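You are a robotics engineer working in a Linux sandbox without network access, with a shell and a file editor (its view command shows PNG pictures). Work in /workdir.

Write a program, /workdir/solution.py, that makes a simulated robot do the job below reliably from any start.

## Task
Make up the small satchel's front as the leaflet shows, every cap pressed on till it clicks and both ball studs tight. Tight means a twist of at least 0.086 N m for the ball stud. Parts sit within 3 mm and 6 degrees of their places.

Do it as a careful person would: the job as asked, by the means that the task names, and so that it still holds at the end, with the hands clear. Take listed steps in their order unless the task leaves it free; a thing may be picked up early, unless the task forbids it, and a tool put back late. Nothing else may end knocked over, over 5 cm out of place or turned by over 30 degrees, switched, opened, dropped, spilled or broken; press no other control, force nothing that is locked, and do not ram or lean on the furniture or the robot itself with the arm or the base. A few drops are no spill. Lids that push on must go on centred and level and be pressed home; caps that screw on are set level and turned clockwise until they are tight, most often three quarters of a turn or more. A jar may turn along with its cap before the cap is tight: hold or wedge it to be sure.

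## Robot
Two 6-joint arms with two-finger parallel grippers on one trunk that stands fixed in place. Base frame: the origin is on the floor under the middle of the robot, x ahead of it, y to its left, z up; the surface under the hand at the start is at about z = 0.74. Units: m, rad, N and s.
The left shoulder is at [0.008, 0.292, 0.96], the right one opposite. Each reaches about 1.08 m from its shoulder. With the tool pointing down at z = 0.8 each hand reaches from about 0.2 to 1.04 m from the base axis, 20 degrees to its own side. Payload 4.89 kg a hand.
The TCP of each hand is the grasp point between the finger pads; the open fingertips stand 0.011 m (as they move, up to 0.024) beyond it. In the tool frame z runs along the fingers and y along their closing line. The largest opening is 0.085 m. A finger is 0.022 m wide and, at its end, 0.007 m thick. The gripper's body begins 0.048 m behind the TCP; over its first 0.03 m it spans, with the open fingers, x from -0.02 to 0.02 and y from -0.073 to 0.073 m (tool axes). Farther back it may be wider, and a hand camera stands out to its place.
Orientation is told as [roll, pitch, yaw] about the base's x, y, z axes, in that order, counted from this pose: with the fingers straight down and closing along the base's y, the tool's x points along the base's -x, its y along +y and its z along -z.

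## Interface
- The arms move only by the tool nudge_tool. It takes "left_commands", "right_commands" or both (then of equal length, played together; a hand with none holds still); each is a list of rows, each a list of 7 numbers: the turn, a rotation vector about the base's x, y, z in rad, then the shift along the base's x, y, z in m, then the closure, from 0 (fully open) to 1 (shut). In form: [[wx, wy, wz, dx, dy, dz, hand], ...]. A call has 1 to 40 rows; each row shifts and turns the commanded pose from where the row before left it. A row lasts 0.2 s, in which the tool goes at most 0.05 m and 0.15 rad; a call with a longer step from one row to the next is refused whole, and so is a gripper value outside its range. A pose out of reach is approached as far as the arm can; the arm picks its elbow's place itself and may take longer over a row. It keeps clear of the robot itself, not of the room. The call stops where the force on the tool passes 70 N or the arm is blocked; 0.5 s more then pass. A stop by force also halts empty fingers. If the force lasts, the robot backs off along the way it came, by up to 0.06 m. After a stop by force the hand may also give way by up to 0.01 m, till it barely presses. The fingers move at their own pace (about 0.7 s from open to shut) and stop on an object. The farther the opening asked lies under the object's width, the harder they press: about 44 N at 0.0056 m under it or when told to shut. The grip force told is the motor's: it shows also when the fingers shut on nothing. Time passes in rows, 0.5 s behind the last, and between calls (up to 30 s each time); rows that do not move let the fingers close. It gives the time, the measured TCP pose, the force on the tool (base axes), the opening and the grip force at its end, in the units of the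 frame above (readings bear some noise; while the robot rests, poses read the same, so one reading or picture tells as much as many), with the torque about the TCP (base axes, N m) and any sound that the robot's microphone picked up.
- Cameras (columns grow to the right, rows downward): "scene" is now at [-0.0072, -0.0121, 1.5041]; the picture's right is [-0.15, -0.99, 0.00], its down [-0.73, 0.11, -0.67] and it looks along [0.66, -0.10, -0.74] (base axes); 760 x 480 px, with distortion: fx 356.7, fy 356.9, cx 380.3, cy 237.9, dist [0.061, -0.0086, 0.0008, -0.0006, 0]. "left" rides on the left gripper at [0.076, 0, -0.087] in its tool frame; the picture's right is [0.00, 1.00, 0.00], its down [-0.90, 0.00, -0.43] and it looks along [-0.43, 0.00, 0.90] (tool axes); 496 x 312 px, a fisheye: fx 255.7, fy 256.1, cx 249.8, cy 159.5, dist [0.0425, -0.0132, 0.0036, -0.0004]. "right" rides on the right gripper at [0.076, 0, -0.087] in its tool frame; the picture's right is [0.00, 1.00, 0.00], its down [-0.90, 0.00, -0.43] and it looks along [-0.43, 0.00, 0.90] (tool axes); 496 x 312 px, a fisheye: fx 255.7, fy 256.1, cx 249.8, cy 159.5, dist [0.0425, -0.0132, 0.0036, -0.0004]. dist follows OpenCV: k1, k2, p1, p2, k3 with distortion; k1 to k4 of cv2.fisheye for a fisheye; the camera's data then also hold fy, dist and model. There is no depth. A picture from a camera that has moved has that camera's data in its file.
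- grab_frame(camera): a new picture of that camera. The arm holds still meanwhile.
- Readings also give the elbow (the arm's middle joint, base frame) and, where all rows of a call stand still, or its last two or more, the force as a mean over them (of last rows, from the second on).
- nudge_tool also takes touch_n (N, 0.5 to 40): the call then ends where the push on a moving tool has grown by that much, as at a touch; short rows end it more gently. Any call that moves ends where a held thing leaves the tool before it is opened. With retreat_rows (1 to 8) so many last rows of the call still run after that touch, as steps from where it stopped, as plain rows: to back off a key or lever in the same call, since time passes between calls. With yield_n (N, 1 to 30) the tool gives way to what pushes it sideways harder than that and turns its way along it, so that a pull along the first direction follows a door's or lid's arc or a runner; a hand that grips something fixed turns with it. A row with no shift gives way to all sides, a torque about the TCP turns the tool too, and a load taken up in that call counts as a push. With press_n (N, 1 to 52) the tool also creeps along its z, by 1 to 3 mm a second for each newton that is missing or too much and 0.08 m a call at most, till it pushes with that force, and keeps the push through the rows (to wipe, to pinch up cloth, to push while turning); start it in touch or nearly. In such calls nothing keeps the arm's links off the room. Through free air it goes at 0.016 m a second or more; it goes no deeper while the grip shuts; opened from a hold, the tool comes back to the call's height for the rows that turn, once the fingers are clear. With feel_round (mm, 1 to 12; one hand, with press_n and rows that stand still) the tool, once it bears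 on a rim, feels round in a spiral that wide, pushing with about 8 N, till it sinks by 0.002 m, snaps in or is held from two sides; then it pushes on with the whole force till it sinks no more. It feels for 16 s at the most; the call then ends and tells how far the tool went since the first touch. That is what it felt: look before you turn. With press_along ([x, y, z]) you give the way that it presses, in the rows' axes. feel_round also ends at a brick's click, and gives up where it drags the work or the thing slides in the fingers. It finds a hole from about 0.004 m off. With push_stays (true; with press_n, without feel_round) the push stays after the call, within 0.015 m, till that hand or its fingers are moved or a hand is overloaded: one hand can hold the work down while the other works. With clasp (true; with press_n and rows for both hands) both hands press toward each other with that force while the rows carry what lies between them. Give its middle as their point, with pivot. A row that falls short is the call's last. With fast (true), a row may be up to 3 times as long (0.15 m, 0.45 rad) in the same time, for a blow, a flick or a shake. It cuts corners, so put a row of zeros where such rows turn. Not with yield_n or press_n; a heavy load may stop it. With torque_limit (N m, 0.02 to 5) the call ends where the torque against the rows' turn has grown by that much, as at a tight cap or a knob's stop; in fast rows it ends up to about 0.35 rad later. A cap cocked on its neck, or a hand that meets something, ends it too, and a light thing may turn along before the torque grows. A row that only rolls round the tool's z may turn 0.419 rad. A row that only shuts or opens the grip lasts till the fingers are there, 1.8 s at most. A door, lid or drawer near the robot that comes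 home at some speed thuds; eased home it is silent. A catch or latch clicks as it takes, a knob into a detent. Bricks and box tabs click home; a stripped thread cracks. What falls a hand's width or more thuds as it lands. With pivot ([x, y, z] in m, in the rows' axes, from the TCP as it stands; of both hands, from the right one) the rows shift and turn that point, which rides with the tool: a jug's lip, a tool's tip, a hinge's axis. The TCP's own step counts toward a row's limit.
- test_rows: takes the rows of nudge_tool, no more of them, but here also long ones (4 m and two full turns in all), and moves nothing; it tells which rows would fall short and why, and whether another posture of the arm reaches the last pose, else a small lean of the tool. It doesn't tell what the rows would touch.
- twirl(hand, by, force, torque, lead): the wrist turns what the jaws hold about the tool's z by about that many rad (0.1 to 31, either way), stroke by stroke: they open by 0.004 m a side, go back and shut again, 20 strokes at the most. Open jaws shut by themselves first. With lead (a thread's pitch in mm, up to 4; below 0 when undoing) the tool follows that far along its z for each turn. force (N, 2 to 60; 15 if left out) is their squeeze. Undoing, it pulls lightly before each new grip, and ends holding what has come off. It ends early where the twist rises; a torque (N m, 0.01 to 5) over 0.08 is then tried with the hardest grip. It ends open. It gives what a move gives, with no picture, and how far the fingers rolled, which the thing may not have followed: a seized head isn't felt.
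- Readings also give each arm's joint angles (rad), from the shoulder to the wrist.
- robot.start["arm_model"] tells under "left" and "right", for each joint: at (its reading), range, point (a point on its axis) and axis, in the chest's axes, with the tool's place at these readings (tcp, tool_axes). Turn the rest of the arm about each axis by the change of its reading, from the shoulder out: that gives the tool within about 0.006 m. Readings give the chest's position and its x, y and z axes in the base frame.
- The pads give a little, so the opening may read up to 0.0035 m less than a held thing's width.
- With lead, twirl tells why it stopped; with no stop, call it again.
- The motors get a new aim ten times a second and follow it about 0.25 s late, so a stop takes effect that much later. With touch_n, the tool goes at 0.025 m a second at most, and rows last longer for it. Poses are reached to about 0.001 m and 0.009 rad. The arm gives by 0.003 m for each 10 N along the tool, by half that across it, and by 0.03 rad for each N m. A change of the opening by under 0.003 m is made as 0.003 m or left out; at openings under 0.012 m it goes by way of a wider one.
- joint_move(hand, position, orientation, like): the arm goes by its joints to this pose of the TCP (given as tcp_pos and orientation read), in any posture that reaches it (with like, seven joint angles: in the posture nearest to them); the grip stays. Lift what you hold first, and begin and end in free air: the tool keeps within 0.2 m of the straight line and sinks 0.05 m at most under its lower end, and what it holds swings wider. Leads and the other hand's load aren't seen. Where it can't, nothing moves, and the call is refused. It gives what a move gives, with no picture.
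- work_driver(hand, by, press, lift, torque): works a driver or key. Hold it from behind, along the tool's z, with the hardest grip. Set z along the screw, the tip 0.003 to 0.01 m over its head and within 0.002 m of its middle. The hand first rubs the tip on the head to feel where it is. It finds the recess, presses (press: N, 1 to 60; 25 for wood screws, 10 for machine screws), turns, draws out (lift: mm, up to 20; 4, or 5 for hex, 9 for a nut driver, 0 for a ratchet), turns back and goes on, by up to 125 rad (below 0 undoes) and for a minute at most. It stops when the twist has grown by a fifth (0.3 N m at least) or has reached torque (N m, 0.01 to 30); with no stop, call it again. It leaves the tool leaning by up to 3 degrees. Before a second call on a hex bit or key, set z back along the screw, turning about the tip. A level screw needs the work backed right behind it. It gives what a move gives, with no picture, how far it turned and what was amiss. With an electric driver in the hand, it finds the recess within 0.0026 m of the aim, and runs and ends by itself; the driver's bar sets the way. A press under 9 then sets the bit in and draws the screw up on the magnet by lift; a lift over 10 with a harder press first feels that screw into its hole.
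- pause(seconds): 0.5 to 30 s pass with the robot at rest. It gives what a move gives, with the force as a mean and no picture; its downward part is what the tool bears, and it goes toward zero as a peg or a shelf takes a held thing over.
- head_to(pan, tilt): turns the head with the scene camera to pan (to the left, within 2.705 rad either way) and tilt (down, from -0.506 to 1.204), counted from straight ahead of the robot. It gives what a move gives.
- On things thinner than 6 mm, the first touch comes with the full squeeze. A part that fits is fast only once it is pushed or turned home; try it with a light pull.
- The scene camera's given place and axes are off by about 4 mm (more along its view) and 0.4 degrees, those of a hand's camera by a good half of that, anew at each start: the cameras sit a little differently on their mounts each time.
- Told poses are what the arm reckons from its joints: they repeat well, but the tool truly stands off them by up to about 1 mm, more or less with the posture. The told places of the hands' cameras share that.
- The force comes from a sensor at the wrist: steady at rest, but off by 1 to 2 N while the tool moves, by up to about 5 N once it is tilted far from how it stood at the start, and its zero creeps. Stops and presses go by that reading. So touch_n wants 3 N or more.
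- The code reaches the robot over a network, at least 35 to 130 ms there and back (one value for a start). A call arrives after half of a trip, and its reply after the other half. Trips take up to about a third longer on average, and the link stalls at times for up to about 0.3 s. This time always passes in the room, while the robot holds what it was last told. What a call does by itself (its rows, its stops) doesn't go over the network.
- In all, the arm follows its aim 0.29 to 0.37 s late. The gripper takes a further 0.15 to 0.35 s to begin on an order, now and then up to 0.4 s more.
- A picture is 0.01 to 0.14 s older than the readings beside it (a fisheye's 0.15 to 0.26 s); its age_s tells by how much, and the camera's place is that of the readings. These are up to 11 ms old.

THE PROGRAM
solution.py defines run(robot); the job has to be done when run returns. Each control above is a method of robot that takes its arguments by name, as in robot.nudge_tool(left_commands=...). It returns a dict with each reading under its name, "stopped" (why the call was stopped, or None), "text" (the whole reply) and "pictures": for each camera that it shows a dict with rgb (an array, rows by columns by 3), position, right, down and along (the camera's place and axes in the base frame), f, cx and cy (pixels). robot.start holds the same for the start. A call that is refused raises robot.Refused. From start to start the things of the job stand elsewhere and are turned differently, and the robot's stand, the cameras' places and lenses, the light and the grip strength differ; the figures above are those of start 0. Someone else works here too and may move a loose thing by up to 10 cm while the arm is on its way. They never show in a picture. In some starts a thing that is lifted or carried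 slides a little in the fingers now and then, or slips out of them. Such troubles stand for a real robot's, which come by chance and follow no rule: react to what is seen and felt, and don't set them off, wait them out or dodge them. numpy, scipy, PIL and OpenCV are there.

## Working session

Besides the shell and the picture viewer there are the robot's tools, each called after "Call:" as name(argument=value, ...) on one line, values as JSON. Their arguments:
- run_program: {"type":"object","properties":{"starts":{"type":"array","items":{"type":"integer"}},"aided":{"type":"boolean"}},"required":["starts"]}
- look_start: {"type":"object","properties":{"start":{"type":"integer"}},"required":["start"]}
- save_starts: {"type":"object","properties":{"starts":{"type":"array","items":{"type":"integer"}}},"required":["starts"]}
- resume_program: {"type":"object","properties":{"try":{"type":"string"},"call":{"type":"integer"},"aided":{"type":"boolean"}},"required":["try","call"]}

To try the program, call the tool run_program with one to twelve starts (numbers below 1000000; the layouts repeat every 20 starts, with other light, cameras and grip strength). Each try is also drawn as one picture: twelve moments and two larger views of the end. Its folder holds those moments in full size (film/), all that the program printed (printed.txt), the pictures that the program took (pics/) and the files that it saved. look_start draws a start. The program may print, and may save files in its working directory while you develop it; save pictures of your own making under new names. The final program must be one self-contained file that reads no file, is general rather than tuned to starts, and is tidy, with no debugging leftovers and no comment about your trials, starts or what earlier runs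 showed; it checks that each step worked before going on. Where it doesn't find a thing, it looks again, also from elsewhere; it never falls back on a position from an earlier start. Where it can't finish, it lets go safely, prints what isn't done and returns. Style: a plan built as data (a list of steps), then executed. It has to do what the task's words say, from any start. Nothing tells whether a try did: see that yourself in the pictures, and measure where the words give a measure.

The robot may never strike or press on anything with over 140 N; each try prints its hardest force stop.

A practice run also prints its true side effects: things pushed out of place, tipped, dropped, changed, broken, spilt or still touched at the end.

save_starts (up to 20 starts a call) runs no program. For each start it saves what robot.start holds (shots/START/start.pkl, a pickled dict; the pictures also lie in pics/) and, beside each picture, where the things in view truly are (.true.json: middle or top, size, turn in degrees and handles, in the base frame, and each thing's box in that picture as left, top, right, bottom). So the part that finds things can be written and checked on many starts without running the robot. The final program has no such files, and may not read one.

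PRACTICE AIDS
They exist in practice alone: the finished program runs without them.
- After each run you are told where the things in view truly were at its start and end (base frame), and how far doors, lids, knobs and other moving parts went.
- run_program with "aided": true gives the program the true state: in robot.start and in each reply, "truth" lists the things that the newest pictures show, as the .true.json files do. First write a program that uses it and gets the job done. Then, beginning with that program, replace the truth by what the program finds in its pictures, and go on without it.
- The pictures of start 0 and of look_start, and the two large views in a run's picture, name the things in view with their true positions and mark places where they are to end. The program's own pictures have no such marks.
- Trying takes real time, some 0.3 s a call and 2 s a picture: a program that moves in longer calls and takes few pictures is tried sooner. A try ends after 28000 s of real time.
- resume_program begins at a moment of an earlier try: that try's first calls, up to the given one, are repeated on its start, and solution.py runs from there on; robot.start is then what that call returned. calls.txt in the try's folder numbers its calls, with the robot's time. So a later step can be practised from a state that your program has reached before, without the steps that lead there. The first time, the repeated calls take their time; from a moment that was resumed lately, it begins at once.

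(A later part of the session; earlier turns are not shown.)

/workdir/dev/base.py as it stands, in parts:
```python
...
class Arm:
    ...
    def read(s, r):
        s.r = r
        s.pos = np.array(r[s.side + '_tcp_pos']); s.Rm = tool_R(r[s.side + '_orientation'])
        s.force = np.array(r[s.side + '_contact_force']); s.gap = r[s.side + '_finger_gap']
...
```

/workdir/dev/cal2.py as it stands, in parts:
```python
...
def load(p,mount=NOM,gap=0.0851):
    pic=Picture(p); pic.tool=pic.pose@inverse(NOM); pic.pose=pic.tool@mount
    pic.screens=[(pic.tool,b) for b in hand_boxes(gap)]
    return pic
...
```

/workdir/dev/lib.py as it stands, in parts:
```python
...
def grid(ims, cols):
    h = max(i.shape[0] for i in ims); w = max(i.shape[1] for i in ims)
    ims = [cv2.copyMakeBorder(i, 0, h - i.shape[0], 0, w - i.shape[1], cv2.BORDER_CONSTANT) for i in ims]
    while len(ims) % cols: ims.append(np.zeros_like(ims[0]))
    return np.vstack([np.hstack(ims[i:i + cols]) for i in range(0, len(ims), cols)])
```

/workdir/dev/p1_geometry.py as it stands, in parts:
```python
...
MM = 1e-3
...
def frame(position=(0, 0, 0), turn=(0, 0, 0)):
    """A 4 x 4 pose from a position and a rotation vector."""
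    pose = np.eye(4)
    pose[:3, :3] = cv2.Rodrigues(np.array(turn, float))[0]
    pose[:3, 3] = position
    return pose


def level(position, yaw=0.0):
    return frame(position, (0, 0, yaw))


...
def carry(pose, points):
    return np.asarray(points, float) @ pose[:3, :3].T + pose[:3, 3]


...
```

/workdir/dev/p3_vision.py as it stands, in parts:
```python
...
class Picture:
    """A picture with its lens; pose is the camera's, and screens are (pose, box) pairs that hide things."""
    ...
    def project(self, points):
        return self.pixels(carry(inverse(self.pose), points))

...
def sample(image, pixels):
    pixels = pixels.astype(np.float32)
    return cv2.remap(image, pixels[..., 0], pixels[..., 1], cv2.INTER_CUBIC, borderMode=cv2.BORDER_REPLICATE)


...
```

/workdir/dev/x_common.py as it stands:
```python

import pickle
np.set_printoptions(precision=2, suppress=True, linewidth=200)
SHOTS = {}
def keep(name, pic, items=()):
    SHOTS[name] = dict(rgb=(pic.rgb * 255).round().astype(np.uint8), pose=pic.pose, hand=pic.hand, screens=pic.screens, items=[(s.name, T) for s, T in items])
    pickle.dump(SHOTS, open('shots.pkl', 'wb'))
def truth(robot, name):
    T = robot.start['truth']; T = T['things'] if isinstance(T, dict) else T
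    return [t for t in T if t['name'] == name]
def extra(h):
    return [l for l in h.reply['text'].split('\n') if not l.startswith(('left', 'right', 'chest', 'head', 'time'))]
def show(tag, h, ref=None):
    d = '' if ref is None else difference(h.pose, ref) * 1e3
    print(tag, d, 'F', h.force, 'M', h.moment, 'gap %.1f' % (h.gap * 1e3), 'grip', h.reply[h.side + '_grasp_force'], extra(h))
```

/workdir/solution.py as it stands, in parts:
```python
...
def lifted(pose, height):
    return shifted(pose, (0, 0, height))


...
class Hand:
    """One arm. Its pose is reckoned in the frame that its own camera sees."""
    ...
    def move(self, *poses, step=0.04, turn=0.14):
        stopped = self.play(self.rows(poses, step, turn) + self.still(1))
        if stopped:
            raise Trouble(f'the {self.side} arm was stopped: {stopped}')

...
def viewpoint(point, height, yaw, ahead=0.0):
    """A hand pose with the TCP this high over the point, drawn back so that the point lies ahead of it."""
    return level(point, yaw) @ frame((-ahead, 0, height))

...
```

Call:
resume_program(try="012_start3", call=558, aided=true)

```text
start 3: the program ran to its end; ended at 1137 s after 58 calls; force stops 0; side effects: none; picture: runs/014_start3/film.png
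truly, at the start (base frame, m): small satchel middle [0.681, -0.038, 0.77], turned -88.0 degrees; pocket panel middle [0.528, 0.26, 0.759], turned -102.0 degrees; flap panel middle [0.616, 0.241, 0.759], turned -102.0 degrees; cat badge middle [0.716, 0.22, 0.759], turned -102.0 degrees; closing strap middle [0.62, -0.253, 0.759], turned -115.0 degrees; ring tab middle [0.734, 0.296, 0.759], turned -102.0 degrees; silver concho middle [0.619, -0.359, 0.757], turned -115.0 degrees; closing strap middle [0.599, -0.297, 0.759], turned -115.0 degrees; ring tab middle [0.702, 0.143, 0.759], turned -102.0 degrees; silver concho middle [0.6, -0.4, 0.757], turned -115.0 degrees; ball stud middle [0.659, -0.378, 0.768], turned -115.0 degrees; ball stud middle [0.641, -0.419, 0.768], turned -115.0 degrees; rivet cap middle [0.496, -0.303, 0.758], turned -115.0 degrees; rivet cap middle [0.477, -0.343, 0.758], turned -115.0 degrees; rivet cap middle [0.458, -0.384, 0.758], turned -115.0 degrees; rivet cap middle [0.537, -0.321, 0.758], turned -115.0 degrees
truly, at the end (base frame, m): small satchel middle [0.68, -0.037, 0.77], turned -87.0 degrees; pocket panel middle [0.624, -0.039, 0.784], turned -87.0 degrees; flap panel middle [0.704, -0.035, 0.784], turned -87.0 degrees; cat badge middle [0.707, -0.035, 0.788], turned -88.0 degrees; closing strap middle [0.659, 0.017, 0.788], turned -87.0 degrees; ring tab middle [0.719, 0.054, 0.788], turned -88.0 degrees; silver concho middle [0.617, 0.015, 0.792], turned -110.0 degrees; closing strap middle [0.664, -0.092, 0.788], turned -86.0 degrees; ring tab middle [0.727, -0.123, 0.788], turned -87.0 degrees; silver concho middle [0.621, -0.094, 0.792], turned -111.0 degrees; ball stud middle [0.616, 0.014, 0.807], turned -144.0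 degrees; rivet cap middle [0.615, 0.049, 0.79], turned -110.0 degrees; rivet cap middle [0.623, -0.128, 0.79], turned -111.0 degrees; rivet cap middle [0.707, 0.054, 0.794], turned -112.0 degrees; rivet cap middle [0.708, 0.019, 0.794], turned -111.0 degrees; rivet cap middle [0.713, -0.089, 0.794], turned -111.0 degrees
[('small satchel', [0.68, -0.037, 0.77], -87.0), ('ball stud', [0.616, 0.014, 0.807], -122.0)]
0.09 ['fingers rolled: 0.0', 'strokes: 2', 'stopped: the twist at the wrist rose to the torque asked for'] [('small satchel', [0.68, -0.037, 0.77], -87.0), ('ball stud', [0.616, 0.014, 0.807], -123.0)]
0.11 ['fingers rolled: 0.0', 'strokes: 2', 'stopped: the twist at the wrist rose to the torque asked for'] [('small satchel', [0.68, -0.037, 0.77], -87.0), ('ball stud', [0.616, 0.014, 0.807], -127.0)]
0.13 ['fingers rolled: 0.017', 'strokes: 2', 'stopped: the twist at the wrist rose to the torque asked for'] [('small satchel', [0.68, -0.037, 0.77], -87.0), ('ball stud', [0.616, 0.014, 0.807], -132.0)]
0.15 ['fingers rolled: 0.017', 'strokes: 2', 'stopped: the twist at the wrist rose to the torque asked for'] [('small satchel', [0.68, -0.037, 0.77], -87.0), ('ball stud', [0.616, 0.014, 0.807], -135.0)]
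0.18 ['fingers rolled: 0.017', 'strokes: 2', 'stopped: the twist at the wrist rose to the torque asked for'] [('small satchel', [0.68, -0.037, 0.77], -87.0), ('ball stud', [0.616, 0.014, 0.807], -136.0)]
0.22 ['fingers rolled: 0.0', 'strokes: 2', 'stopped: the twist at the wrist rose to the torque asked for'] [('small satchel', [0.68, -0.037, 0.77], -87.0), ('ball stud', [0.616, 0.014, 0.807], -139.0)]
0.27 ['fingers rolled: 1.501', 'strokes: 2'] [('small satchel', [0.68, -0.037, 0.77], -87.0), ('ball stud', [0.616, 0.014, 0.807], -141.0)]
0.33 ['fingers rolled: 1.501', 'strokes: 2'] [('small satchel', [0.68, -0.037, 0.77], -87.0), ('ball stud', [0.616, 0.014, 0.807], -143.0)]
0.45 ['fingers rolled: 1.501', 'strokes: 2'] [('small satchel', [0.68, -0.037, 0.77], -87.0), ('ball stud', [0.616, 0.014, 0.807], -144.0)]
```

```bash
cd /workdir
cat > dev/v10.py <<'E'
exec(open('/workdir/dev/lib.py').read())
for s in range(20):
    T=json.load(open(f'shots/{s}/pics/000_scene.true.json'))['things']
    t=[t for t in T if t['name']=='small satchel'][0]
    sat=level((*t['centre'][:2],0.782),np.radians(t['yaw']))@frame((0,-0.017,0))
    P=carry(sat,np.array([(-89,48,0),(89,48,0),(0,44,0),(0,-40,0),(-89,-44,0),(89,-44,0),(-54,-44,0),(54,-44,0)])*MM)
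    dl=np.hypot(*(P[:,:2]-(0.06,0.42)).T); dr=np.hypot(*(P[:,:2]-(0.06,-0.42)).T)
    far=[(t['name'],round(np.hypot(t['centre'][0]-.06,abs(t['centre'][1])-.42),2)) for t in T if t['name'] in('ring tab','ball stud')]
    print(s,t['yaw'],sat[:2,3],'L',dl[:4],'R',dr[[0,1,4,5]],[f[1] for f in far])
E
python3 dev/v10.py
```

```text
0 -87.0 [ 0.7  -0.14] L [0.83 0.94 0.88 0.82] R [0.78 0.72 0.7  0.63] [np.float64(0.75), np.float64(0.77), np.float64(0.67), np.float64(0.7)]
1 168.0 [ 0.66 -0.03] L [0.85 0.7  0.77 0.74] R [0.75 0.62 0.81 0.69] [np.float64(0.7), np.float64(0.77), np.float64(0.76), np.float64(0.77)]
2 0.0 [ 0.67 -0.09] L [0.69 0.83 0.76 0.82] R [0.64 0.79 0.59 0.75] [np.float64(0.7), np.float64(0.78), np.float64(0.66), np.float64(0.72)]
3 -88.0 [ 0.66 -0.04] L [0.75 0.85 0.79 0.73] R [0.8  0.72 0.73 0.63] [np.float64(0.69), np.float64(0.7), np.float64(0.6), np.float64(0.58)]
4 -95.0 [ 0.62 -0.15] L [0.78 0.89 0.83 0.76] R [0.71 0.62 0.64 0.54] [np.float64(0.79), np.float64(0.84), np.float64(0.67), np.float64(0.67)]
5 -92.0 [ 0.62 -0.04] L [0.71 0.82 0.76 0.69] R [0.77 0.67 0.7  0.59] [np.float64(0.72), np.float64(0.77), np.float64(0.74), np.float64(0.75)]
6 -99.0 [ 0.62 -0.14] L [0.78 0.88 0.83 0.76] R [0.72 0.62 0.65 0.54] [np.float64(0.74), np.float64(0.76), np.float64(0.6), np.float64(0.64)]
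7 -90.0 [ 0.7  -0.03] L [0.78 0.88 0.82 0.75] R [0.84 0.75 0.76 0.67] [np.float64(0.71), np.float64(0.73), np.float64(0.75), np.float64(0.74)]
8 -90.0 [ 0.58 -0.06] L [0.69 0.8  0.74 0.68] R [0.72 0.63 0.65 0.55] [np.float64(0.59), np.float64(0.67), np.float64(0.67), np.float64(0.66)]
9 -93.0 [ 0.66 -0.04] L [0.75 0.84 0.79 0.72] R [0.8  0.7  0.73 0.62] [np.float64(0.71), np.float64(0.73), np.float64(0.76), np.float64(0.77)]
10 -91.0 [ 0.64 -0.04] L [0.73 0.83 0.77 0.7 ] R [0.78 0.69 0.71 0.61] [np.float64(0.69), np.float64(0.74), np.float64(0.73), np.float64(0.71)]
11 -96.0 [ 0.73 -0.05] L [0.82 0.9  0.85 0.78] R [0.86 0.76 0.79 0.68] [np.float64(0.79), np.float64(0.83), np.float64(0.77), np.float64(0.78)]
12 -88.0 [ 0.7  -0.05] L [0.78 0.89 0.83 0.76] R [0.82 0.74 0.74 0.66] [np.float64(0.74), np.float64(0.82), np.float64(0.82), np.float64(0.82)]
13 1.0 [ 0.76 -0.05] L [0.74 0.89 0.82 0.87] R [0.74 0.89 0.69 0.85] [np.float64(0.85), np.float64(0.9), np.float64(0.79), np.float64(0.81)]
14 -92.0 [ 0.62 -0.15] L [0.78 0.9  0.83 0.77] R [0.7  0.63 0.63 0.54] [np.float64(0.69), np.float64(0.76), np.float64(0.58), np.float64(0.57)]
15 -87.0 [ 0.74 -0.04] L [0.81 0.92 0.86 0.79] R [0.86 0.79 0.78 0.7 ] [np.float64(0.73), np.float64(0.74), np.float64(0.74), np.float64(0.74)]
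16 -94.0 [ 0.72 -0.15] L [0.86 0.97 0.91 0.84] R [0.8  0.72 0.72 0.64] [np.float64(0.78), np.float64(0.87), np.float64(0.76), np.float64(0.74)]
17 -88.0 [ 0.79 -0.05] L [0.86 0.96 0.91 0.84] R [0.9  0.83 0.82 0.74] [np.float64(0.83), np.float64(0.86), np.float64(0.74), np.float64(0.72)]
18 -10.0 [ 0.6  -0.16] L [0.69 0.84 0.77 0.82] R [0.57 0.7  0.5  0.65] [np.float64(0.67), np.float64(0.73), np.float64(0.7), np.float64(0.71)]
19 -83.0 [ 0.74 -0.05] L [0.81 0.92 0.86 0.8 ] R [0.86 0.79 0.77 0.71] [np.float64(0.76), np.float64(0.81), np.float64(0.83), np.float64(0.83)]
```

```bash
cd /workdir
cat > dev/v11.py <<'E'
exec(open('/workdir/dev/lib.py').read())
def topdown(p,x0,x1,y0,y1,res,z=0.74):
    xs=np.arange(x0,x1,res); ys=np.arange(y0,y1,res)
    P=np.stack([*np.meshgrid(xs,ys,indexing='ij'),np.full((len(xs),len(ys)),z)],-1)
    return sample(p.rgb,p.project(P)),xs,ys
ims=[]
for s in range(20):
    d=pickle.load(open(f'shots/{s}/start.pkl','rb'))
    p=Picture(d['pictures']['scene'])
    im,xs,ys=topdown(p,0.36,0.95,-0.9,-0.4,0.002)
    L=np.log(im.mean(-1)+.02)
    prof=np.median(L,0)
    k=6
    valley=np.median(L[:,2*k:]+L[:,:-2*k]-2*L[:,k:-k],0)
    i=np.argmax(valley)
    step=np.median(L[:,2*k:]-L[:,:-2*k],0); j=np.argmax(step)
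    t,_,_=topdown(p,0.37,0.48,-0.4,0.1,0.004)
    print(s,'valley %.3f %.2f'%(ys[i+k],valley[i]),'step %.3f %.2f'%(ys[j+k],step[j]), 'table',np.median(t.reshape(-1,3),0)*255, 'wall', np.median(im[:,:30].reshape(-1,3),0)*255)
    if s in (0,1,2,3,5,16):
        im,_,_=topdown(p,0.2,1.2,-0.8,0.8,0.003)
        ims.append((np.clip(im[::-1,::-1,::-1],0,1)*255).astype(np.uint8))
cv2.imwrite('pics/t.png',grid(ims,3))
E
python3 dev/v11.py
```

```text
0 valley -0.662 0.46 step -0.648 0.31 table [144.91 140.7  131.06] wall [155.77 151.28 141.83]
1 valley -0.596 nan step -0.596 nan table [135.27 131.   113.63] wall [167.74 164.32 143.93]
2 valley -0.628 0.39 step -0.614 0.25 table [162.45 153.95 135.71] wall [178.75 169.14 150.51]
3 valley -0.568 0.49 step -0.554 0.33 table [138.76 134.71 125.43] wall [143.09 138.86 130.71]
4 valley -0.666 0.45 step -0.654 0.29 table [150.   148.08 128.6 ] wall [189.47 185.97 164.98]
5 valley -0.578 0.58 step -0.566 0.36 table [133.79 124.09 102.58] wall [174.28 162.96 136.4 ]
6 valley -0.676 0.44 step -0.662 0.28 table [164.56 158.54 137.96] wall [205.37 196.01 172.27]
7 valley -0.566 0.62 step -0.554 0.39 table [156.35 145.9  121.32] wall [181.27 168.74 141.88]
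8 valley -0.808 nan step -0.808 nan table [159.56 150.01 128.16] wall [171.71 161.6  139.02]
9 valley -0.562 0.63 step -0.550 0.40 table [149.12 136.36 114.49] wall [181.65 166.73 142.91]
10 valley -0.572 0.50 step -0.558 0.30 table [104.21 102.25  89.65] wall [135.03 133.44 119.13]
11 valley -0.572 0.49 step -0.558 0.32 table [129.88 123.91 108.45] wall [156.92 149.96 131.69]
12 valley -0.638 nan step -0.638 nan table [130.82 129.12 117.02] wall [163.04 160.71 147.83]
13 valley -0.576 0.51 step -0.562 0.33 table [130.96 122.09 103.13] wall [169.15 160.39 138.21]
14 valley -0.732 nan step -0.732 nan table [145.02 138.01 119.4 ] wall [95.79 91.82 81.23]
15 valley -0.542 nan step -0.542 nan table [130.32 128.99 115.89] wall [168.24 166.16 151.4 ]
16 valley -0.670 0.33 step -0.656 0.21 table [124.8  111.87  94.43] wall [156.09 141.65 122.35]
17 valley -0.568 0.52 step -0.554 0.34 table [142.67 133.3  106.77] wall [205.23 196.91 168.1 ]
18 valley -0.878 nan step -0.866 nan table [133.68 122.1  103.5 ] wall [152.6  141.04 120.45]
19 valley -0.652 nan step -0.652 nan table [134.51 132.87 120.29] wall [159.53 158.24 145.34]/workdir/dev/v11.py:11: RuntimeWarning: invalid value encountered in log
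  L=np.log(im.mean(-1)+.02)
```

View /workdir/pics/t.png

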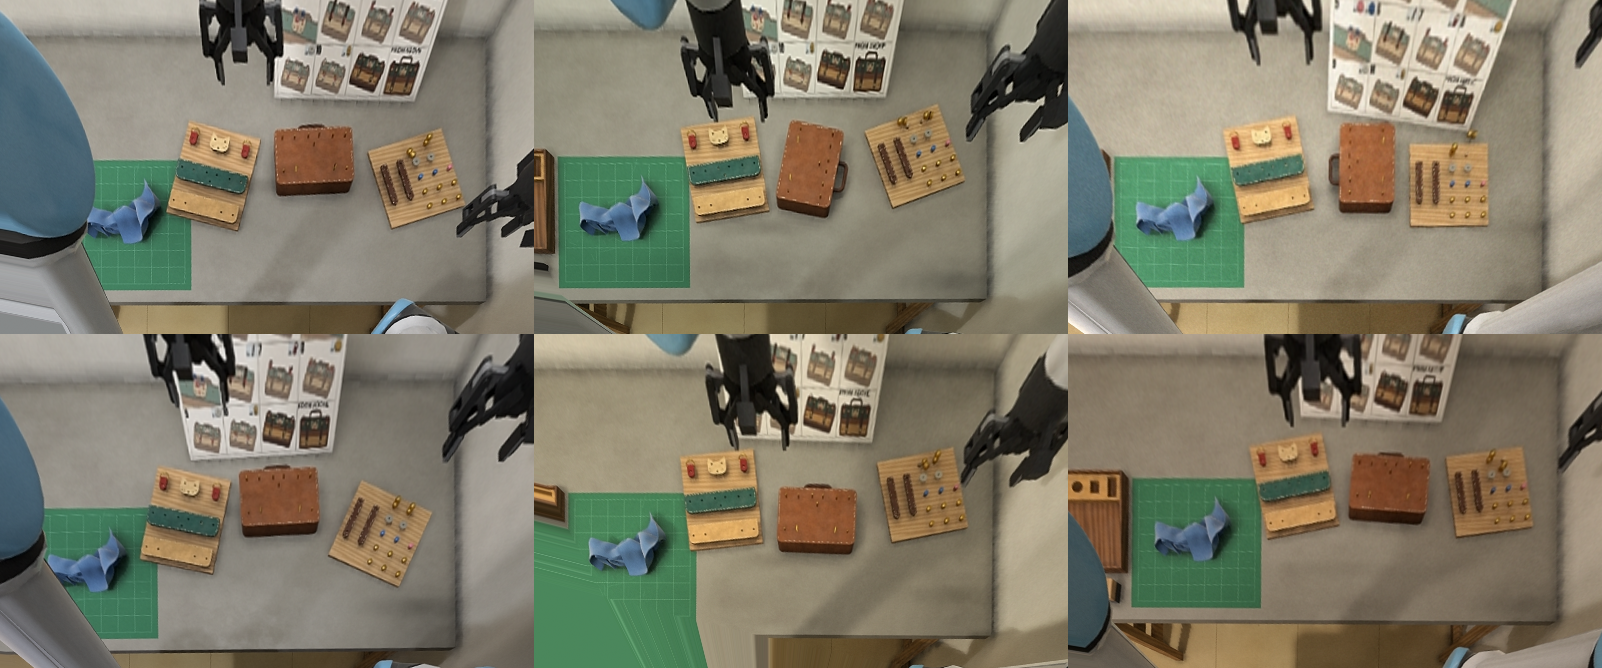

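```bash
cd /workdir; cat > dev/x5.py <<'E'

def run(robot):
    L, R = Hand(robot, 'left'), Hand(robot, 'right')
    D = dict(truth=robot.start['truth'], views={})
    p = Picture(robot.start['pictures']['scene'])
    xs = np.arange(0.36, 0.95, 0.004); ys = np.arange(-0.9, -0.4, 0.002)
    im = sample(p.lab[..., 0], p.project(np.stack([*np.meshgrid(xs, ys, indexing='ij'), np.full((len(xs), len(ys)), 0.74)], -1)))
    wall = ys[6 + np.argmax(np.median(im[:, 12:] + im[:, :-12] - 2 * im[:, 6:-6], 0))]; print('wall', wall)
    parks = {L: level((0.42, 0.42, 1.0)), R: level((0.38, wall + 0.22, 1.0))}
    for h in (L, R): h.move(parks[h])
    D['scene'] = robot.grab_frame(camera='scene')['pictures']['scene']
    def shot(h, name, pose):
        if h is R: pose[1, 3] = max(pose[1, 3], wall + 0.18)
        h.move(pose); r = robot.grab_frame(camera=h.side)
        D['views'].setdefault(h.side + '_' + name, []).append(dict(data=r['pictures'][h.side], gap=h.gap, truth=r.get('truth'), told=h.told))
    t = truth(robot, 'small satchel')[0]
    sat = level((*t['centre'][:2], 0.7815), np.radians(t['yaw'])) @ frame((0, -0.017, 0))
    mean = lambda *names: np.mean([t['centre'] for n in names for t in truth(robot, n)], 0)
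    for h, c in ((L, mean('flap panel')), (R, (mean('silver concho') + mean('closing strap') + mean('rivet cap')) / 3)):
        for yaw in (0, 0.8, -0.8):
            shot(h, 'board', viewpoint(c, 0.17, yaw, 0.01))
        if h is R:
            for yaw in (-0.6, 0.6):
                shot(h, 'studs', viewpoint(mean('ball stud'), 0.075, yaw, 0.02))
        h.move(lifted(h.pose, 0.04))
        for yaw in (0.9, 0, -0.9):
            shot(h, 'satchel', viewpoint(sat[:3, 3], 0.10, yaw, 0.0))
        h.move(parks[h])
    pickle.dump(D, open('survey.pkl', 'wb'))
E
cat dev/p[0-9]_*.py dev/x_common.py dev/x5.py > solution.py
```

```text
(no output)
```

Call:
run_program(starts=[20,21,22,23,24,25,26,27,28,29], aided=true)

```text
start 20: the program ran to its end; ended at 52 s after 35 calls; force stops 0; side effects: none; picture: runs/015_start20/film.png
truly, at the start (base frame, m): small satchel middle [0.715, -0.137, 0.77], turned -87.0 degrees; pocket panel middle [0.569, 0.182, 0.759], turned -104.0 degrees; flap panel middle [0.656, 0.16, 0.759], turned -104.0 degrees; cat badge middle [0.756, 0.134, 0.759], turned -104.0 degrees; closing strap middle [0.632, -0.363, 0.759], turned -73.0 degrees; ring tab middle [0.777, 0.209, 0.759], turned -104.0 degrees; silver concho middle [0.703, -0.443, 0.757], turned -73.0 degrees; closing strap middle [0.647, -0.41, 0.759], turned -73.0 degrees; ring tab middle [0.739, 0.058, 0.759], turned -104.0 degrees; silver concho middle [0.716, -0.486, 0.757], turned -73.0 degrees; ball stud middle [0.73, -0.428, 0.756], turned -52.0 degrees; ball stud middle [0.759, -0.472, 0.768], turned -73.0 degrees; rivet cap middle [0.574, -0.483, 0.758], turned -73.0 degrees; rivet cap middle [0.587, -0.526, 0.758], turned -73.0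 degrees; rivet cap middle [0.601, -0.569, 0.758], turned -73.0 degrees; rivet cap middle [0.617, -0.47, 0.758], turned -73.0 degrees
truly, at the end (base frame, m): small satchel middle [0.715, -0.137, 0.77], turned -87.0 degrees; pocket panel middle [0.569, 0.182, 0.759], turned -104.0 degrees; flap panel middle [0.656, 0.16, 0.759], turned -104.0 degrees; cat badge middle [0.756, 0.134, 0.759], turned -104.0 degrees; closing strap middle [0.632, -0.363, 0.759], turned -73.0 degrees; ring tab middle [0.777, 0.209, 0.759], turned -104.0 degrees; silver concho middle [0.703, -0.443, 0.757], turned -73.0 degrees; closing strap middle [0.647, -0.41, 0.759], turned -73.0 degrees; ring tab middle [0.739, 0.058, 0.759], turned -104.0 degrees; silver concho middle [0.716, -0.486, 0.757], turned -73.0 degrees; ball stud middle [0.73, -0.428, 0.756], turned -52.0 degrees; ball stud middle [0.759, -0.472, 0.768], turned -73.0 degrees; rivet cap middle [0.574, -0.483, 0.758], turned -73.0 degrees; rivet cap middle [0.587, -0.526, 0.758], turned -73.0 degrees; rivet cap middle [0.601, -0.569, 0.758], turned -73.0 degrees; rivet cap middle [0.617, -0.47, 0.758], turned -73.0 degrees
wall -0.6619999999999998

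start 21: the program ran to its end; ended at 53 s after 35 calls; force stops 0; side effects: none; picture: runs/015_start21/film.png
truly, at the start (base frame, m): small satchel middle [0.658, -0.05, 0.77], turned 168.0 degrees; pocket panel middle [0.575, 0.201, 0.759], turned -81.0 degrees; flap panel middle [0.664, 0.215, 0.759], turned -81.0 degrees; cat badge middle [0.765, 0.231, 0.759], turned -81.0 degrees; closing strap middle [0.683, -0.261, 0.759], turned -70.0 degrees; ring tab middle [0.756, 0.308, 0.759], turned -81.0 degrees; silver concho middle [0.757, -0.337, 0.757], turned -70.0 degrees; closing strap middle [0.7, -0.307, 0.759], turned -70.0 degrees; ring tab middle [0.78, 0.154, 0.759], turned -81.0 degrees; silver concho middle [0.772, -0.379, 0.757], turned -70.0 degrees; ball stud middle [0.809, -0.303, 0.756], turned -3.0 degrees; ball stud middle [0.826, -0.379, 0.756], turned -4.0 degrees; rivet cap middle [0.63, -0.384, 0.758], turned -70.0 degrees; rivet cap middle [0.646, -0.426, 0.758], turned -70.0 degrees; rivet cap middle [0.661, -0.468, 0.758], turned -70.0 degrees; rivet cap middle [0.672, -0.368, 0.758], turned -70.0 degrees
truly, at the end (base frame, m): small satchel middle [0.658, -0.05, 0.77], turned 168.0 degrees; pocket panel middle [0.575, 0.201, 0.759], turned -81.0 degrees; flap panel middle [0.664, 0.215, 0.759], turned -81.0 degrees; cat badge middle [0.765, 0.231, 0.759], turned -81.0 degrees; closing strap middle [0.683, -0.261, 0.759], turned -70.0 degrees; ring tab middle [0.756, 0.308, 0.759], turned -81.0 degrees; silver concho middle [0.757, -0.337, 0.757], turned -70.0 degrees; closing strap middle [0.7, -0.307, 0.759], turned -70.0 degrees; ring tab middle [0.78, 0.154, 0.759], turned -81.0 degrees;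 silver concho middle [0.772, -0.379, 0.757], turned -70.0 degrees; ball stud middle [0.809, -0.303, 0.756], turned -3.0 degrees; ball stud middle [0.826, -0.379, 0.756], turned -4.0 degrees; rivet cap middle [0.63, -0.384, 0.758], turned -70.0 degrees; rivet cap middle [0.646, -0.426, 0.758], turned -70.0 degrees; rivet cap middle [0.661, -0.468, 0.758], turned -70.0 degrees; rivet cap middle [0.672, -0.368, 0.758], turned -70.0 degrees
wall -0.5679999999999997

start 22: the program ran to its end; ended at 50 s after 35 calls; force stops 0; side effects: none; picture: runs/015_start22/film.png
truly, at the start (base frame, m): small satchel middle [0.667, -0.069, 0.77], turned 0.0 degrees; pocket panel middle [0.577, 0.181, 0.759], turned -79.0 degrees; flap panel middle [0.666, 0.198, 0.759], turned -79.0 degrees; cat badge middle [0.766, 0.219, 0.759], turned -79.0 degrees; closing strap middle [0.63, -0.241, 0.759], turned -89.0 degrees; ring tab middle [0.753, 0.296, 0.759], turned -79.0 degrees; silver concho middle [0.674, -0.337, 0.757], turned -89.0 degrees; closing strap middle [0.63, -0.29, 0.759], turned -89.0 degrees; ring tab middle [0.784, 0.143, 0.759], turned -79.0 degrees; silver concho middle [0.675, -0.382, 0.757], turned -89.0 degrees; ball stud middle [0.719, -0.337, 0.768], turned -89.0 degrees; ball stud middle [0.781, -0.397, 0.748], turned -16.0 degrees; rivet cap middle [0.539, -0.339, 0.758], turned -89.0 degrees; rivet cap middle [0.54, -0.384, 0.758], turned -89.0 degrees; rivet cap middle [0.54, -0.429, 0.758], turned -89.0 degrees; rivet cap middle [0.584, -0.338, 0.758], turned -89.0 degrees
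truly, at the end (base frame, m): small satchel middle [0.667, -0.069, 0.77], turned 0.0 degrees; pocket panel middle [0.577, 0.181, 0.759], turned -79.0 degrees; flap panel middle [0.666, 0.198, 0.759], turned -79.0 degrees; cat badge middle [0.766, 0.219, 0.759], turned -79.0 degrees; closing strap middle [0.63, -0.241, 0.759], turned -89.0 degrees; ring tab middle [0.753, 0.296, 0.759], turned -79.0 degrees; silver concho middle [0.674, -0.337, 0.757], turned -89.0 degrees; closing strap middle [0.63, -0.29, 0.759], turned -89.0 degrees; ring tab middle [0.784, 0.143, 0.759], turned -79.0 degrees; silver concho middle [0.675, -0.382, 0.757], turned -89.0 degrees; ball stud middle [0.719, -0.337, 0.768], turned -89.0 degrees; ball stud middle [0.781, -0.397, 0.748], turned -16.0 degrees; rivet cap middle [0.539, -0.339, 0.758], turned -89.0 degrees; rivet cap middle [0.54, -0.384, 0.758], turned -89.0 degrees; rivet cap middle [0.54, -0.429, 0.758], turned -89.0 degrees; rivet cap middle [0.584, -0.338, 0.758], turned -89.0 degrees
wall -0.6179999999999998

start 23: the program ran to its end; ended at 50 s after 35 calls; force stops 0; side effects: none; picture: runs/015_start23/film.png
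truly, at the start (base frame, m): small satchel middle [0.681, -0.038, 0.77], turned -88.0 degrees; pocket panel middle [0.528, 0.26, 0.759], turned -102.0 degrees; flap panel middle [0.616, 0.241, 0.759], turned -102.0 degrees; cat badge middle [0.716, 0.22, 0.759], turned -102.0 degrees; closing strap middle [0.62, -0.253, 0.759], turned -115.0 degrees; ring tab middle [0.734, 0.296, 0.759], turned -102.0 degrees; silver concho middle [0.619, -0.359, 0.757], turned -115.0 degrees; closing strap middle [0.599, -0.297, 0.759], turned -115.0 degrees; ring tab middle [0.702, 0.143, 0.759], turned -102.0 degrees; silver concho middle [0.6, -0.4, 0.757], turned -115.0 degrees; ball stud middle [0.659, -0.378, 0.768], turned -115.0 degrees; ball stud middle [0.641, -0.419, 0.768], turned -115.0 degrees; rivet cap middle [0.496, -0.303, 0.758], turned -115.0 degrees; rivet cap middle [0.477, -0.343, 0.758], turned -115.0 degrees; rivet cap middle [0.458, -0.384, 0.758], turned -115.0 degrees; rivet cap middle [0.537, -0.321, 0.758], turned -115.0 degrees
truly, at the end (base frame, m): small satchel middle [0.681, -0.038, 0.77], turned -88.0 degrees; pocket panel middle [0.528, 0.26, 0.759], turned -102.0 degrees; flap panel middle [0.616, 0.241, 0.759], turned -102.0 degrees; cat badge middle [0.716, 0.22, 0.759], turned -102.0 degrees; closing strap middle [0.62, -0.253, 0.759], turned -115.0 degrees; ring tab middle [0.734, 0.296, 0.759], turned -102.0 degrees; silver concho middle [0.619, -0.359, 0.757], turned -115.0 degrees; closing strap middle [0.599, -0.297, 0.759], turned -115.0 degrees; ring tab middle [0.702, 0.143, 0.759], turned -102.0 degrees; silver concho middle [0.6, -0.4, 0.757], turned -115.0 degrees; ball stud middle [0.659, -0.378, 0.768], turned -115.0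 degrees; ball stud middle [0.641, -0.419, 0.768], turned -115.0 degrees; rivet cap middle [0.496, -0.303, 0.758], turned -115.0 degrees; rivet cap middle [0.477, -0.343, 0.758], turned -115.0 degrees; rivet cap middle [0.458, -0.384, 0.758], turned -115.0 degrees; rivet cap middle [0.537, -0.321, 0.758], turned -115.0 degrees
wall -0.5519999999999997

start 24: the program ran to its end; ended at 52 s after 35 calls; force stops 0; side effects: none; picture: runs/015_start24/film.png
truly, at the start (base frame, m): small satchel middle [0.633, -0.148, 0.77], turned -95.0 degrees; pocket panel middle [0.618, 0.133, 0.759], turned -95.0 degrees; flap panel middle [0.708, 0.125, 0.759], turned -95.0 degrees; cat badge middle [0.81, 0.116, 0.759], turned -95.0 degrees; closing strap middle [0.672, -0.337, 0.759], turned -104.0 degrees; ring tab middle [0.819, 0.194, 0.759], turned -95.0 degrees; silver concho middle [0.69, -0.442, 0.757], turned -104.0 degrees; closing strap middle [0.66, -0.385, 0.759], turned -104.0 degrees; ring tab middle [0.805, 0.038, 0.759], turned -95.0 degrees; silver concho middle [0.68, -0.486, 0.757], turned -104.0 degrees; ball stud middle [0.734, -0.453, 0.768], turned -104.0 degrees; ball stud middle [0.723, -0.496, 0.768], turned -104.0 degrees; rivet cap middle [0.559, -0.409, 0.758], turned -104.0 degrees; rivet cap middle [0.549, -0.453, 0.758], turned -104.0 degrees; rivet cap middle [0.538, -0.497, 0.758], turned -104.0 degrees; rivet cap middle [0.603, -0.42, 0.758], turned -104.0 degrees
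truly, at the end (base frame, m): small satchel middle [0.633, -0.148, 0.77], turned -95.0 degrees; pocket panel middle [0.618, 0.133, 0.759], turned -95.0 degrees; flap panel middle [0.708, 0.125, 0.759], turned -95.0 degrees; cat badge middle [0.81, 0.116, 0.759], turned -95.0 degrees; closing strap middle [0.672, -0.337, 0.759], turned -104.0 degrees; ring tab middle [0.819, 0.194, 0.759], turned -95.0 degrees; silver concho middle [0.69, -0.442, 0.757], turned -104.0 degrees; closing strap middle [0.66, -0.385, 0.759], turned -104.0 degrees; ring tab middle [0.805, 0.038, 0.759], turned -95.0 degrees; silver concho middle [0.68, -0.486, 0.757], turned -104.0 degrees; ball stud middle [0.734, -0.453, 0.768], turned -104.0 degrees; ball stud middle [0.723, -0.496, 0.768], turned -104.0 degrees; rivet cap middle [0.559, -0.409, 0.758], turned -104.0 degrees; rivet cap middle [0.549, -0.453, 0.758], turned -104.0 degrees; rivet cap middle [0.538, -0.497, 0.758], turned -104.0 degrees; rivet cap middle [0.603, -0.42, 0.758], turned -104.0 degrees
wall -0.6679999999999998

start 25: the program ran to its end; ended at 51 s after 35 calls; force stops 0; side effects: none; picture: runs/015_start25/film.png
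truly, at the start (base frame, m): small satchel middle [0.638, -0.036, 0.77], turned -92.0 degrees; pocket panel middle [0.593, 0.237, 0.759], turned -84.0 degrees; flap panel middle [0.682, 0.247, 0.759], turned -84.0 degrees; cat badge middle [0.784, 0.258, 0.759], turned -84.0 degrees; closing strap middle [0.691, -0.261, 0.759], turned -79.0 degrees; ring tab middle [0.778, 0.336, 0.759], turned -84.0 degrees; silver concho middle [0.752, -0.347, 0.757], turned -79.0 degrees; closing strap middle [0.7, -0.309, 0.759], turned -79.0 degrees; ring tab middle [0.795, 0.18, 0.759], turned -84.0 degrees; silver concho middle [0.761, -0.392, 0.757], turned -79.0 degrees; ball stud middle [0.795, -0.354, 0.756], turned -69.0 degrees; ball stud middle [0.805, -0.383, 0.768], turned -79.0 degrees; rivet cap middle [0.62, -0.374, 0.758], turned -79.0 degrees; rivet cap middle [0.629, -0.418, 0.758], turned -79.0 degrees; rivet cap middle [0.638, -0.462, 0.758], turned -79.0 degrees; rivet cap middle [0.664, -0.365, 0.758], turned -79.0 degrees
truly, at the end (base frame, m): small satchel middle [0.638, -0.036, 0.77], turned -92.0 degrees; pocket panel middle [0.593, 0.237, 0.759], turned -84.0 degrees; flap panel middle [0.682, 0.247, 0.759], turned -84.0 degrees; cat badge middle [0.784, 0.258, 0.759], turned -84.0 degrees; closing strap middle [0.691, -0.261, 0.759], turned -79.0 degrees; ring tab middle [0.778, 0.336, 0.759], turned -84.0 degrees; silver concho middle [0.752, -0.347, 0.757], turned -79.0 degrees; closing strap middle [0.7, -0.309, 0.759], turned -79.0 degrees; ring tab middle [0.795, 0.18, 0.759], turned -84.0 degrees; silver concho middle [0.761, -0.392, 0.757], turned -79.0 degrees; ball stud middle [0.795, -0.354, 0.756], turned -69.0 degrees; ball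 stud middle [0.805, -0.383, 0.768], turned -79.0 degrees; rivet cap middle [0.62, -0.374, 0.758], turned -79.0 degrees; rivet cap middle [0.629, -0.418, 0.758], turned -79.0 degrees; rivet cap middle [0.638, -0.462, 0.758], turned -79.0 degrees; rivet cap middle [0.664, -0.365, 0.758], turned -79.0 degrees
wall -0.5639999999999997

start 26: the program ran to its end; ended at 52 s after 35 calls; force stops 0; side effects: none; picture: runs/015_start26/film.png
truly, at the start (base frame, m): small satchel middle [0.635, -0.145, 0.77], turned -99.0 degrees; pocket panel middle [0.561, 0.174, 0.759], turned -106.0 degrees; flap panel middle [0.647, 0.149, 0.759], turned -106.0 degrees; cat badge middle [0.746, 0.122, 0.759], turned -106.0 degrees; closing strap middle [0.543, -0.365, 0.759], turned -66.0 degrees; ring tab middle [0.769, 0.196, 0.759], turned -106.0 degrees; silver concho middle [0.622, -0.437, 0.757], turned -66.0 degrees; closing strap middle [0.563, -0.41, 0.759], turned -66.0 degrees; ring tab middle [0.727, 0.046, 0.759], turned -106.0 degrees; silver concho middle [0.64, -0.478, 0.757], turned -66.0 degrees; ball stud middle [0.663, -0.418, 0.768], turned -66.0 degrees; ball stud middle [0.7, -0.466, 0.756], turned -156.0 degrees; rivet cap middle [0.498, -0.491, 0.758], turned -66.0 degrees; rivet cap middle [0.517, -0.532, 0.758], turned -66.0 degrees; rivet cap middle [0.535, -0.573, 0.758], turned -66.0 degrees; rivet cap middle [0.54, -0.473, 0.758], turned -66.0 degrees
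truly, at the end (base frame, m): small satchel middle [0.635, -0.145, 0.77], turned -99.0 degrees; pocket panel middle [0.561, 0.174, 0.759], turned -106.0 degrees; flap panel middle [0.647, 0.149, 0.759], turned -106.0 degrees; cat badge middle [0.746, 0.122, 0.759], turned -106.0 degrees; closing strap middle [0.543, -0.365, 0.759], turned -66.0 degrees; ring tab middle [0.769, 0.196, 0.759], turned -106.0 degrees; silver concho middle [0.622, -0.437, 0.757], turned -66.0 degrees; closing strap middle [0.563, -0.41, 0.759], turned -66.0 degrees; ring tab middle [0.727, 0.046, 0.759], turned -106.0 degrees; silver concho middle [0.64, -0.478, 0.757], turned -66.0 degrees; ball stud middle [0.663, -0.418, 0.768], turned -66.0 degrees; ball stud middle [0.7, -0.466, 0.756], turned -156.0 degrees; rivet cap middle [0.498, -0.491, 0.758], turned -66.0 degrees; rivet cap middle [0.517, -0.532, 0.758], turned -66.0 degrees; rivet cap middle [0.535, -0.573, 0.758], turned -66.0 degrees; rivet cap middle [0.54, -0.473, 0.758], turned -66.0 degrees
wall -0.6659999999999998

start 27: the program ran to its end; ended at 51 s after 35 calls; force stops 0; side effects: none; picture: runs/015_start27/film.png
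truly, at the start (base frame, m): small satchel middle [0.72, -0.034, 0.77], turned -90.0 degrees; pocket panel middle [0.549, 0.247, 0.759], turned -99.0 degrees; flap panel middle [0.638, 0.232, 0.759], turned -99.0 degrees; cat badge middle [0.739, 0.216, 0.759], turned -99.0 degrees; closing strap middle [0.714, -0.258, 0.759], turned -92.0 degrees; ring tab middle [0.754, 0.292, 0.759], turned -99.0 degrees; silver concho middle [0.755, -0.356, 0.757], turned -92.0 degrees; closing strap middle [0.713, -0.307, 0.759], turned -92.0 degrees; ring tab middle [0.729, 0.138, 0.759], turned -99.0 degrees; silver concho middle [0.753, -0.401, 0.757], turned -92.0 degrees; ball stud middle [0.811, -0.347, 0.756], turned 83.0 degrees; ball stud middle [0.798, -0.402, 0.768], turned -92.0 degrees; rivet cap middle [0.62, -0.352, 0.758], turned -92.0 degrees; rivet cap middle [0.619, -0.397, 0.758], turned -92.0 degrees; rivet cap middle [0.617, -0.442, 0.758], turned -92.0 degrees; rivet cap middle [0.665, -0.353, 0.758], turned -92.0 degrees
truly, at the end (base frame, m): small satchel middle [0.72, -0.034, 0.77], turned -90.0 degrees; pocket panel middle [0.549, 0.247, 0.759], turned -99.0 degrees; flap panel middle [0.638, 0.232, 0.759], turned -99.0 degrees; cat badge middle [0.739, 0.216, 0.759], turned -99.0 degrees; closing strap middle [0.714, -0.258, 0.759], turned -92.0 degrees; ring tab middle [0.754, 0.292, 0.759], turned -99.0 degrees; silver concho middle [0.755, -0.356, 0.757], turned -92.0 degrees; closing strap middle [0.713, -0.307, 0.759], turned -92.0 degrees; ring tab middle [0.729, 0.138, 0.759], turned -99.0 degrees; silver concho middle [0.753, -0.401, 0.757], turned -92.0 degrees; ball stud middle [0.811, -0.347, 0.756], turned 83.0 degrees; ball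 stud middle [0.798, -0.402, 0.768], turned -92.0 degrees; rivet cap middle [0.62, -0.352, 0.758], turned -92.0 degrees; rivet cap middle [0.619, -0.397, 0.758], turned -92.0 degrees; rivet cap middle [0.617, -0.442, 0.758], turned -92.0 degrees; rivet cap middle [0.665, -0.353, 0.758], turned -92.0 degrees
wall -0.5659999999999997

start 28: the program ran to its end; ended at 50 s after 35 calls; force stops 0; side effects: none; picture: runs/015_start28/film.png
truly, at the start (base frame, m): small satchel middle [0.596, -0.062, 0.77], turned -90.0 degrees; pocket panel middle [0.475, 0.202, 0.759], turned -74.0 degrees; flap panel middle [0.562, 0.228, 0.759], turned -74.0 degrees; cat badge middle [0.66, 0.256, 0.759], turned -74.0 degrees; closing strap middle [0.645, -0.243, 0.759], turned -96.0 degrees; ring tab middle [0.64, 0.332, 0.759], turned -74.0 degrees; silver concho middle [0.678, -0.344, 0.757], turned -96.0 degrees; closing strap middle [0.64, -0.292, 0.759], turned -96.0 degrees; ring tab middle [0.684, 0.182, 0.759], turned -74.0 degrees; silver concho middle [0.673, -0.389, 0.757], turned -96.0 degrees; ball stud middle [0.723, -0.349, 0.768], turned -96.0 degrees; ball stud middle [0.718, -0.394, 0.768], turned -96.0 degrees; rivet cap middle [0.544, -0.33, 0.758], turned -96.0 degrees; rivet cap middle [0.539, -0.375, 0.758], turned -96.0 degrees; rivet cap middle [0.534, -0.42, 0.758], turned -96.0 degrees; rivet cap middle [0.588, -0.335, 0.758], turned -96.0 degrees
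truly, at the end (base frame, m): small satchel middle [0.596, -0.062, 0.77], turned -90.0 degrees; pocket panel middle [0.475, 0.202, 0.759], turned -74.0 degrees; flap panel middle [0.562, 0.228, 0.759], turned -74.0 degrees; cat badge middle [0.66, 0.256, 0.759], turned -74.0 degrees; closing strap middle [0.645, -0.243, 0.759], turned -96.0 degrees; ring tab middle [0.64, 0.332, 0.759], turned -74.0 degrees; silver concho middle [0.678, -0.344, 0.757], turned -96.0 degrees; closing strap middle [0.64, -0.292, 0.759], turned -96.0 degrees; ring tab middle [0.684, 0.182, 0.759], turned -74.0 degrees; silver concho middle [0.673, -0.389, 0.757], turned -96.0 degrees; ball stud middle [0.723, -0.349, 0.768], turned -96.0 degrees; ball stud middle [0.718, -0.394, 0.768], turned -96.0 degrees; rivet cap middle [0.544, -0.33, 0.758], turned -96.0 degrees; rivet cap middle [0.539, -0.375, 0.758], turned -96.0 degrees; rivet cap middle [0.534, -0.42, 0.758], turned -96.0 degrees; rivet cap middle [0.588, -0.335, 0.758], turned -96.0 degrees
wall -0.5679999999999997

start 29: the program ran to its end; ended at 52 s after 35 calls; force stops 0; side effects: none; picture: runs/015_start29/film.png
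truly, at the start (base frame, m): small satchel middle [0.673, -0.038, 0.77], turned -93.0 degrees; pocket panel middle [0.557, 0.26, 0.759], turned -97.0 degrees; flap panel middle [0.646, 0.248, 0.759], turned -97.0 degrees; cat badge middle [0.747, 0.236, 0.759], turned -97.0 degrees; closing strap middle [0.743, -0.254, 0.759], turned -90.0 degrees; ring tab middle [0.76, 0.313, 0.759], turned -97.0 degrees; silver concho middle [0.786, -0.351, 0.757], turned -90.0 degrees; closing strap middle [0.743, -0.303, 0.759], turned -90.0 degrees; ring tab middle [0.74, 0.158, 0.759], turned -97.0 degrees; silver concho middle [0.786, -0.396, 0.757], turned -90.0 degrees; ball stud middle [0.815, -0.335, 0.756], turned 117.0 degrees; ball stud middle [0.831, -0.397, 0.768], turned -90.0 degrees; rivet cap middle [0.651, -0.35, 0.758], turned -90.0 degrees; rivet cap middle [0.651, -0.395, 0.758], turned -90.0 degrees; rivet cap middle [0.65, -0.44, 0.758], turned -90.0 degrees; rivet cap middle [0.696, -0.351, 0.758], turned -90.0 degrees
truly, at the end (base frame, m): small satchel middle [0.673, -0.038, 0.77], turned -93.0 degrees; pocket panel middle [0.557, 0.26, 0.759], turned -97.0 degrees; flap panel middle [0.646, 0.248, 0.759], turned -97.0 degrees; cat badge middle [0.747, 0.236, 0.759], turned -97.0 degrees; closing strap middle [0.743, -0.254, 0.759], turned -90.0 degrees; ring tab middle [0.76, 0.313, 0.759], turned -97.0 degrees; silver concho middle [0.786, -0.351, 0.757], turned -90.0 degrees; closing strap middle [0.743, -0.303, 0.759], turned -90.0 degrees; ring tab middle [0.74, 0.158, 0.759], turned -97.0 degrees; silver concho middle [0.786, -0.396, 0.757], turned -90.0 degrees; ball stud middle [0.815, -0.335, 0.756], turned 117.0 degrees; ball stud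 middle [0.831, -0.397, 0.768], turned -90.0 degrees; rivet cap middle [0.651, -0.35, 0.758], turned -90.0 degrees; rivet cap middle [0.651, -0.395, 0.758], turned -90.0 degrees; rivet cap middle [0.65, -0.44, 0.758], turned -90.0 degrees; rivet cap middle [0.696, -0.351, 0.758], turned -90.0 degrees
wall -0.5739999999999997
```

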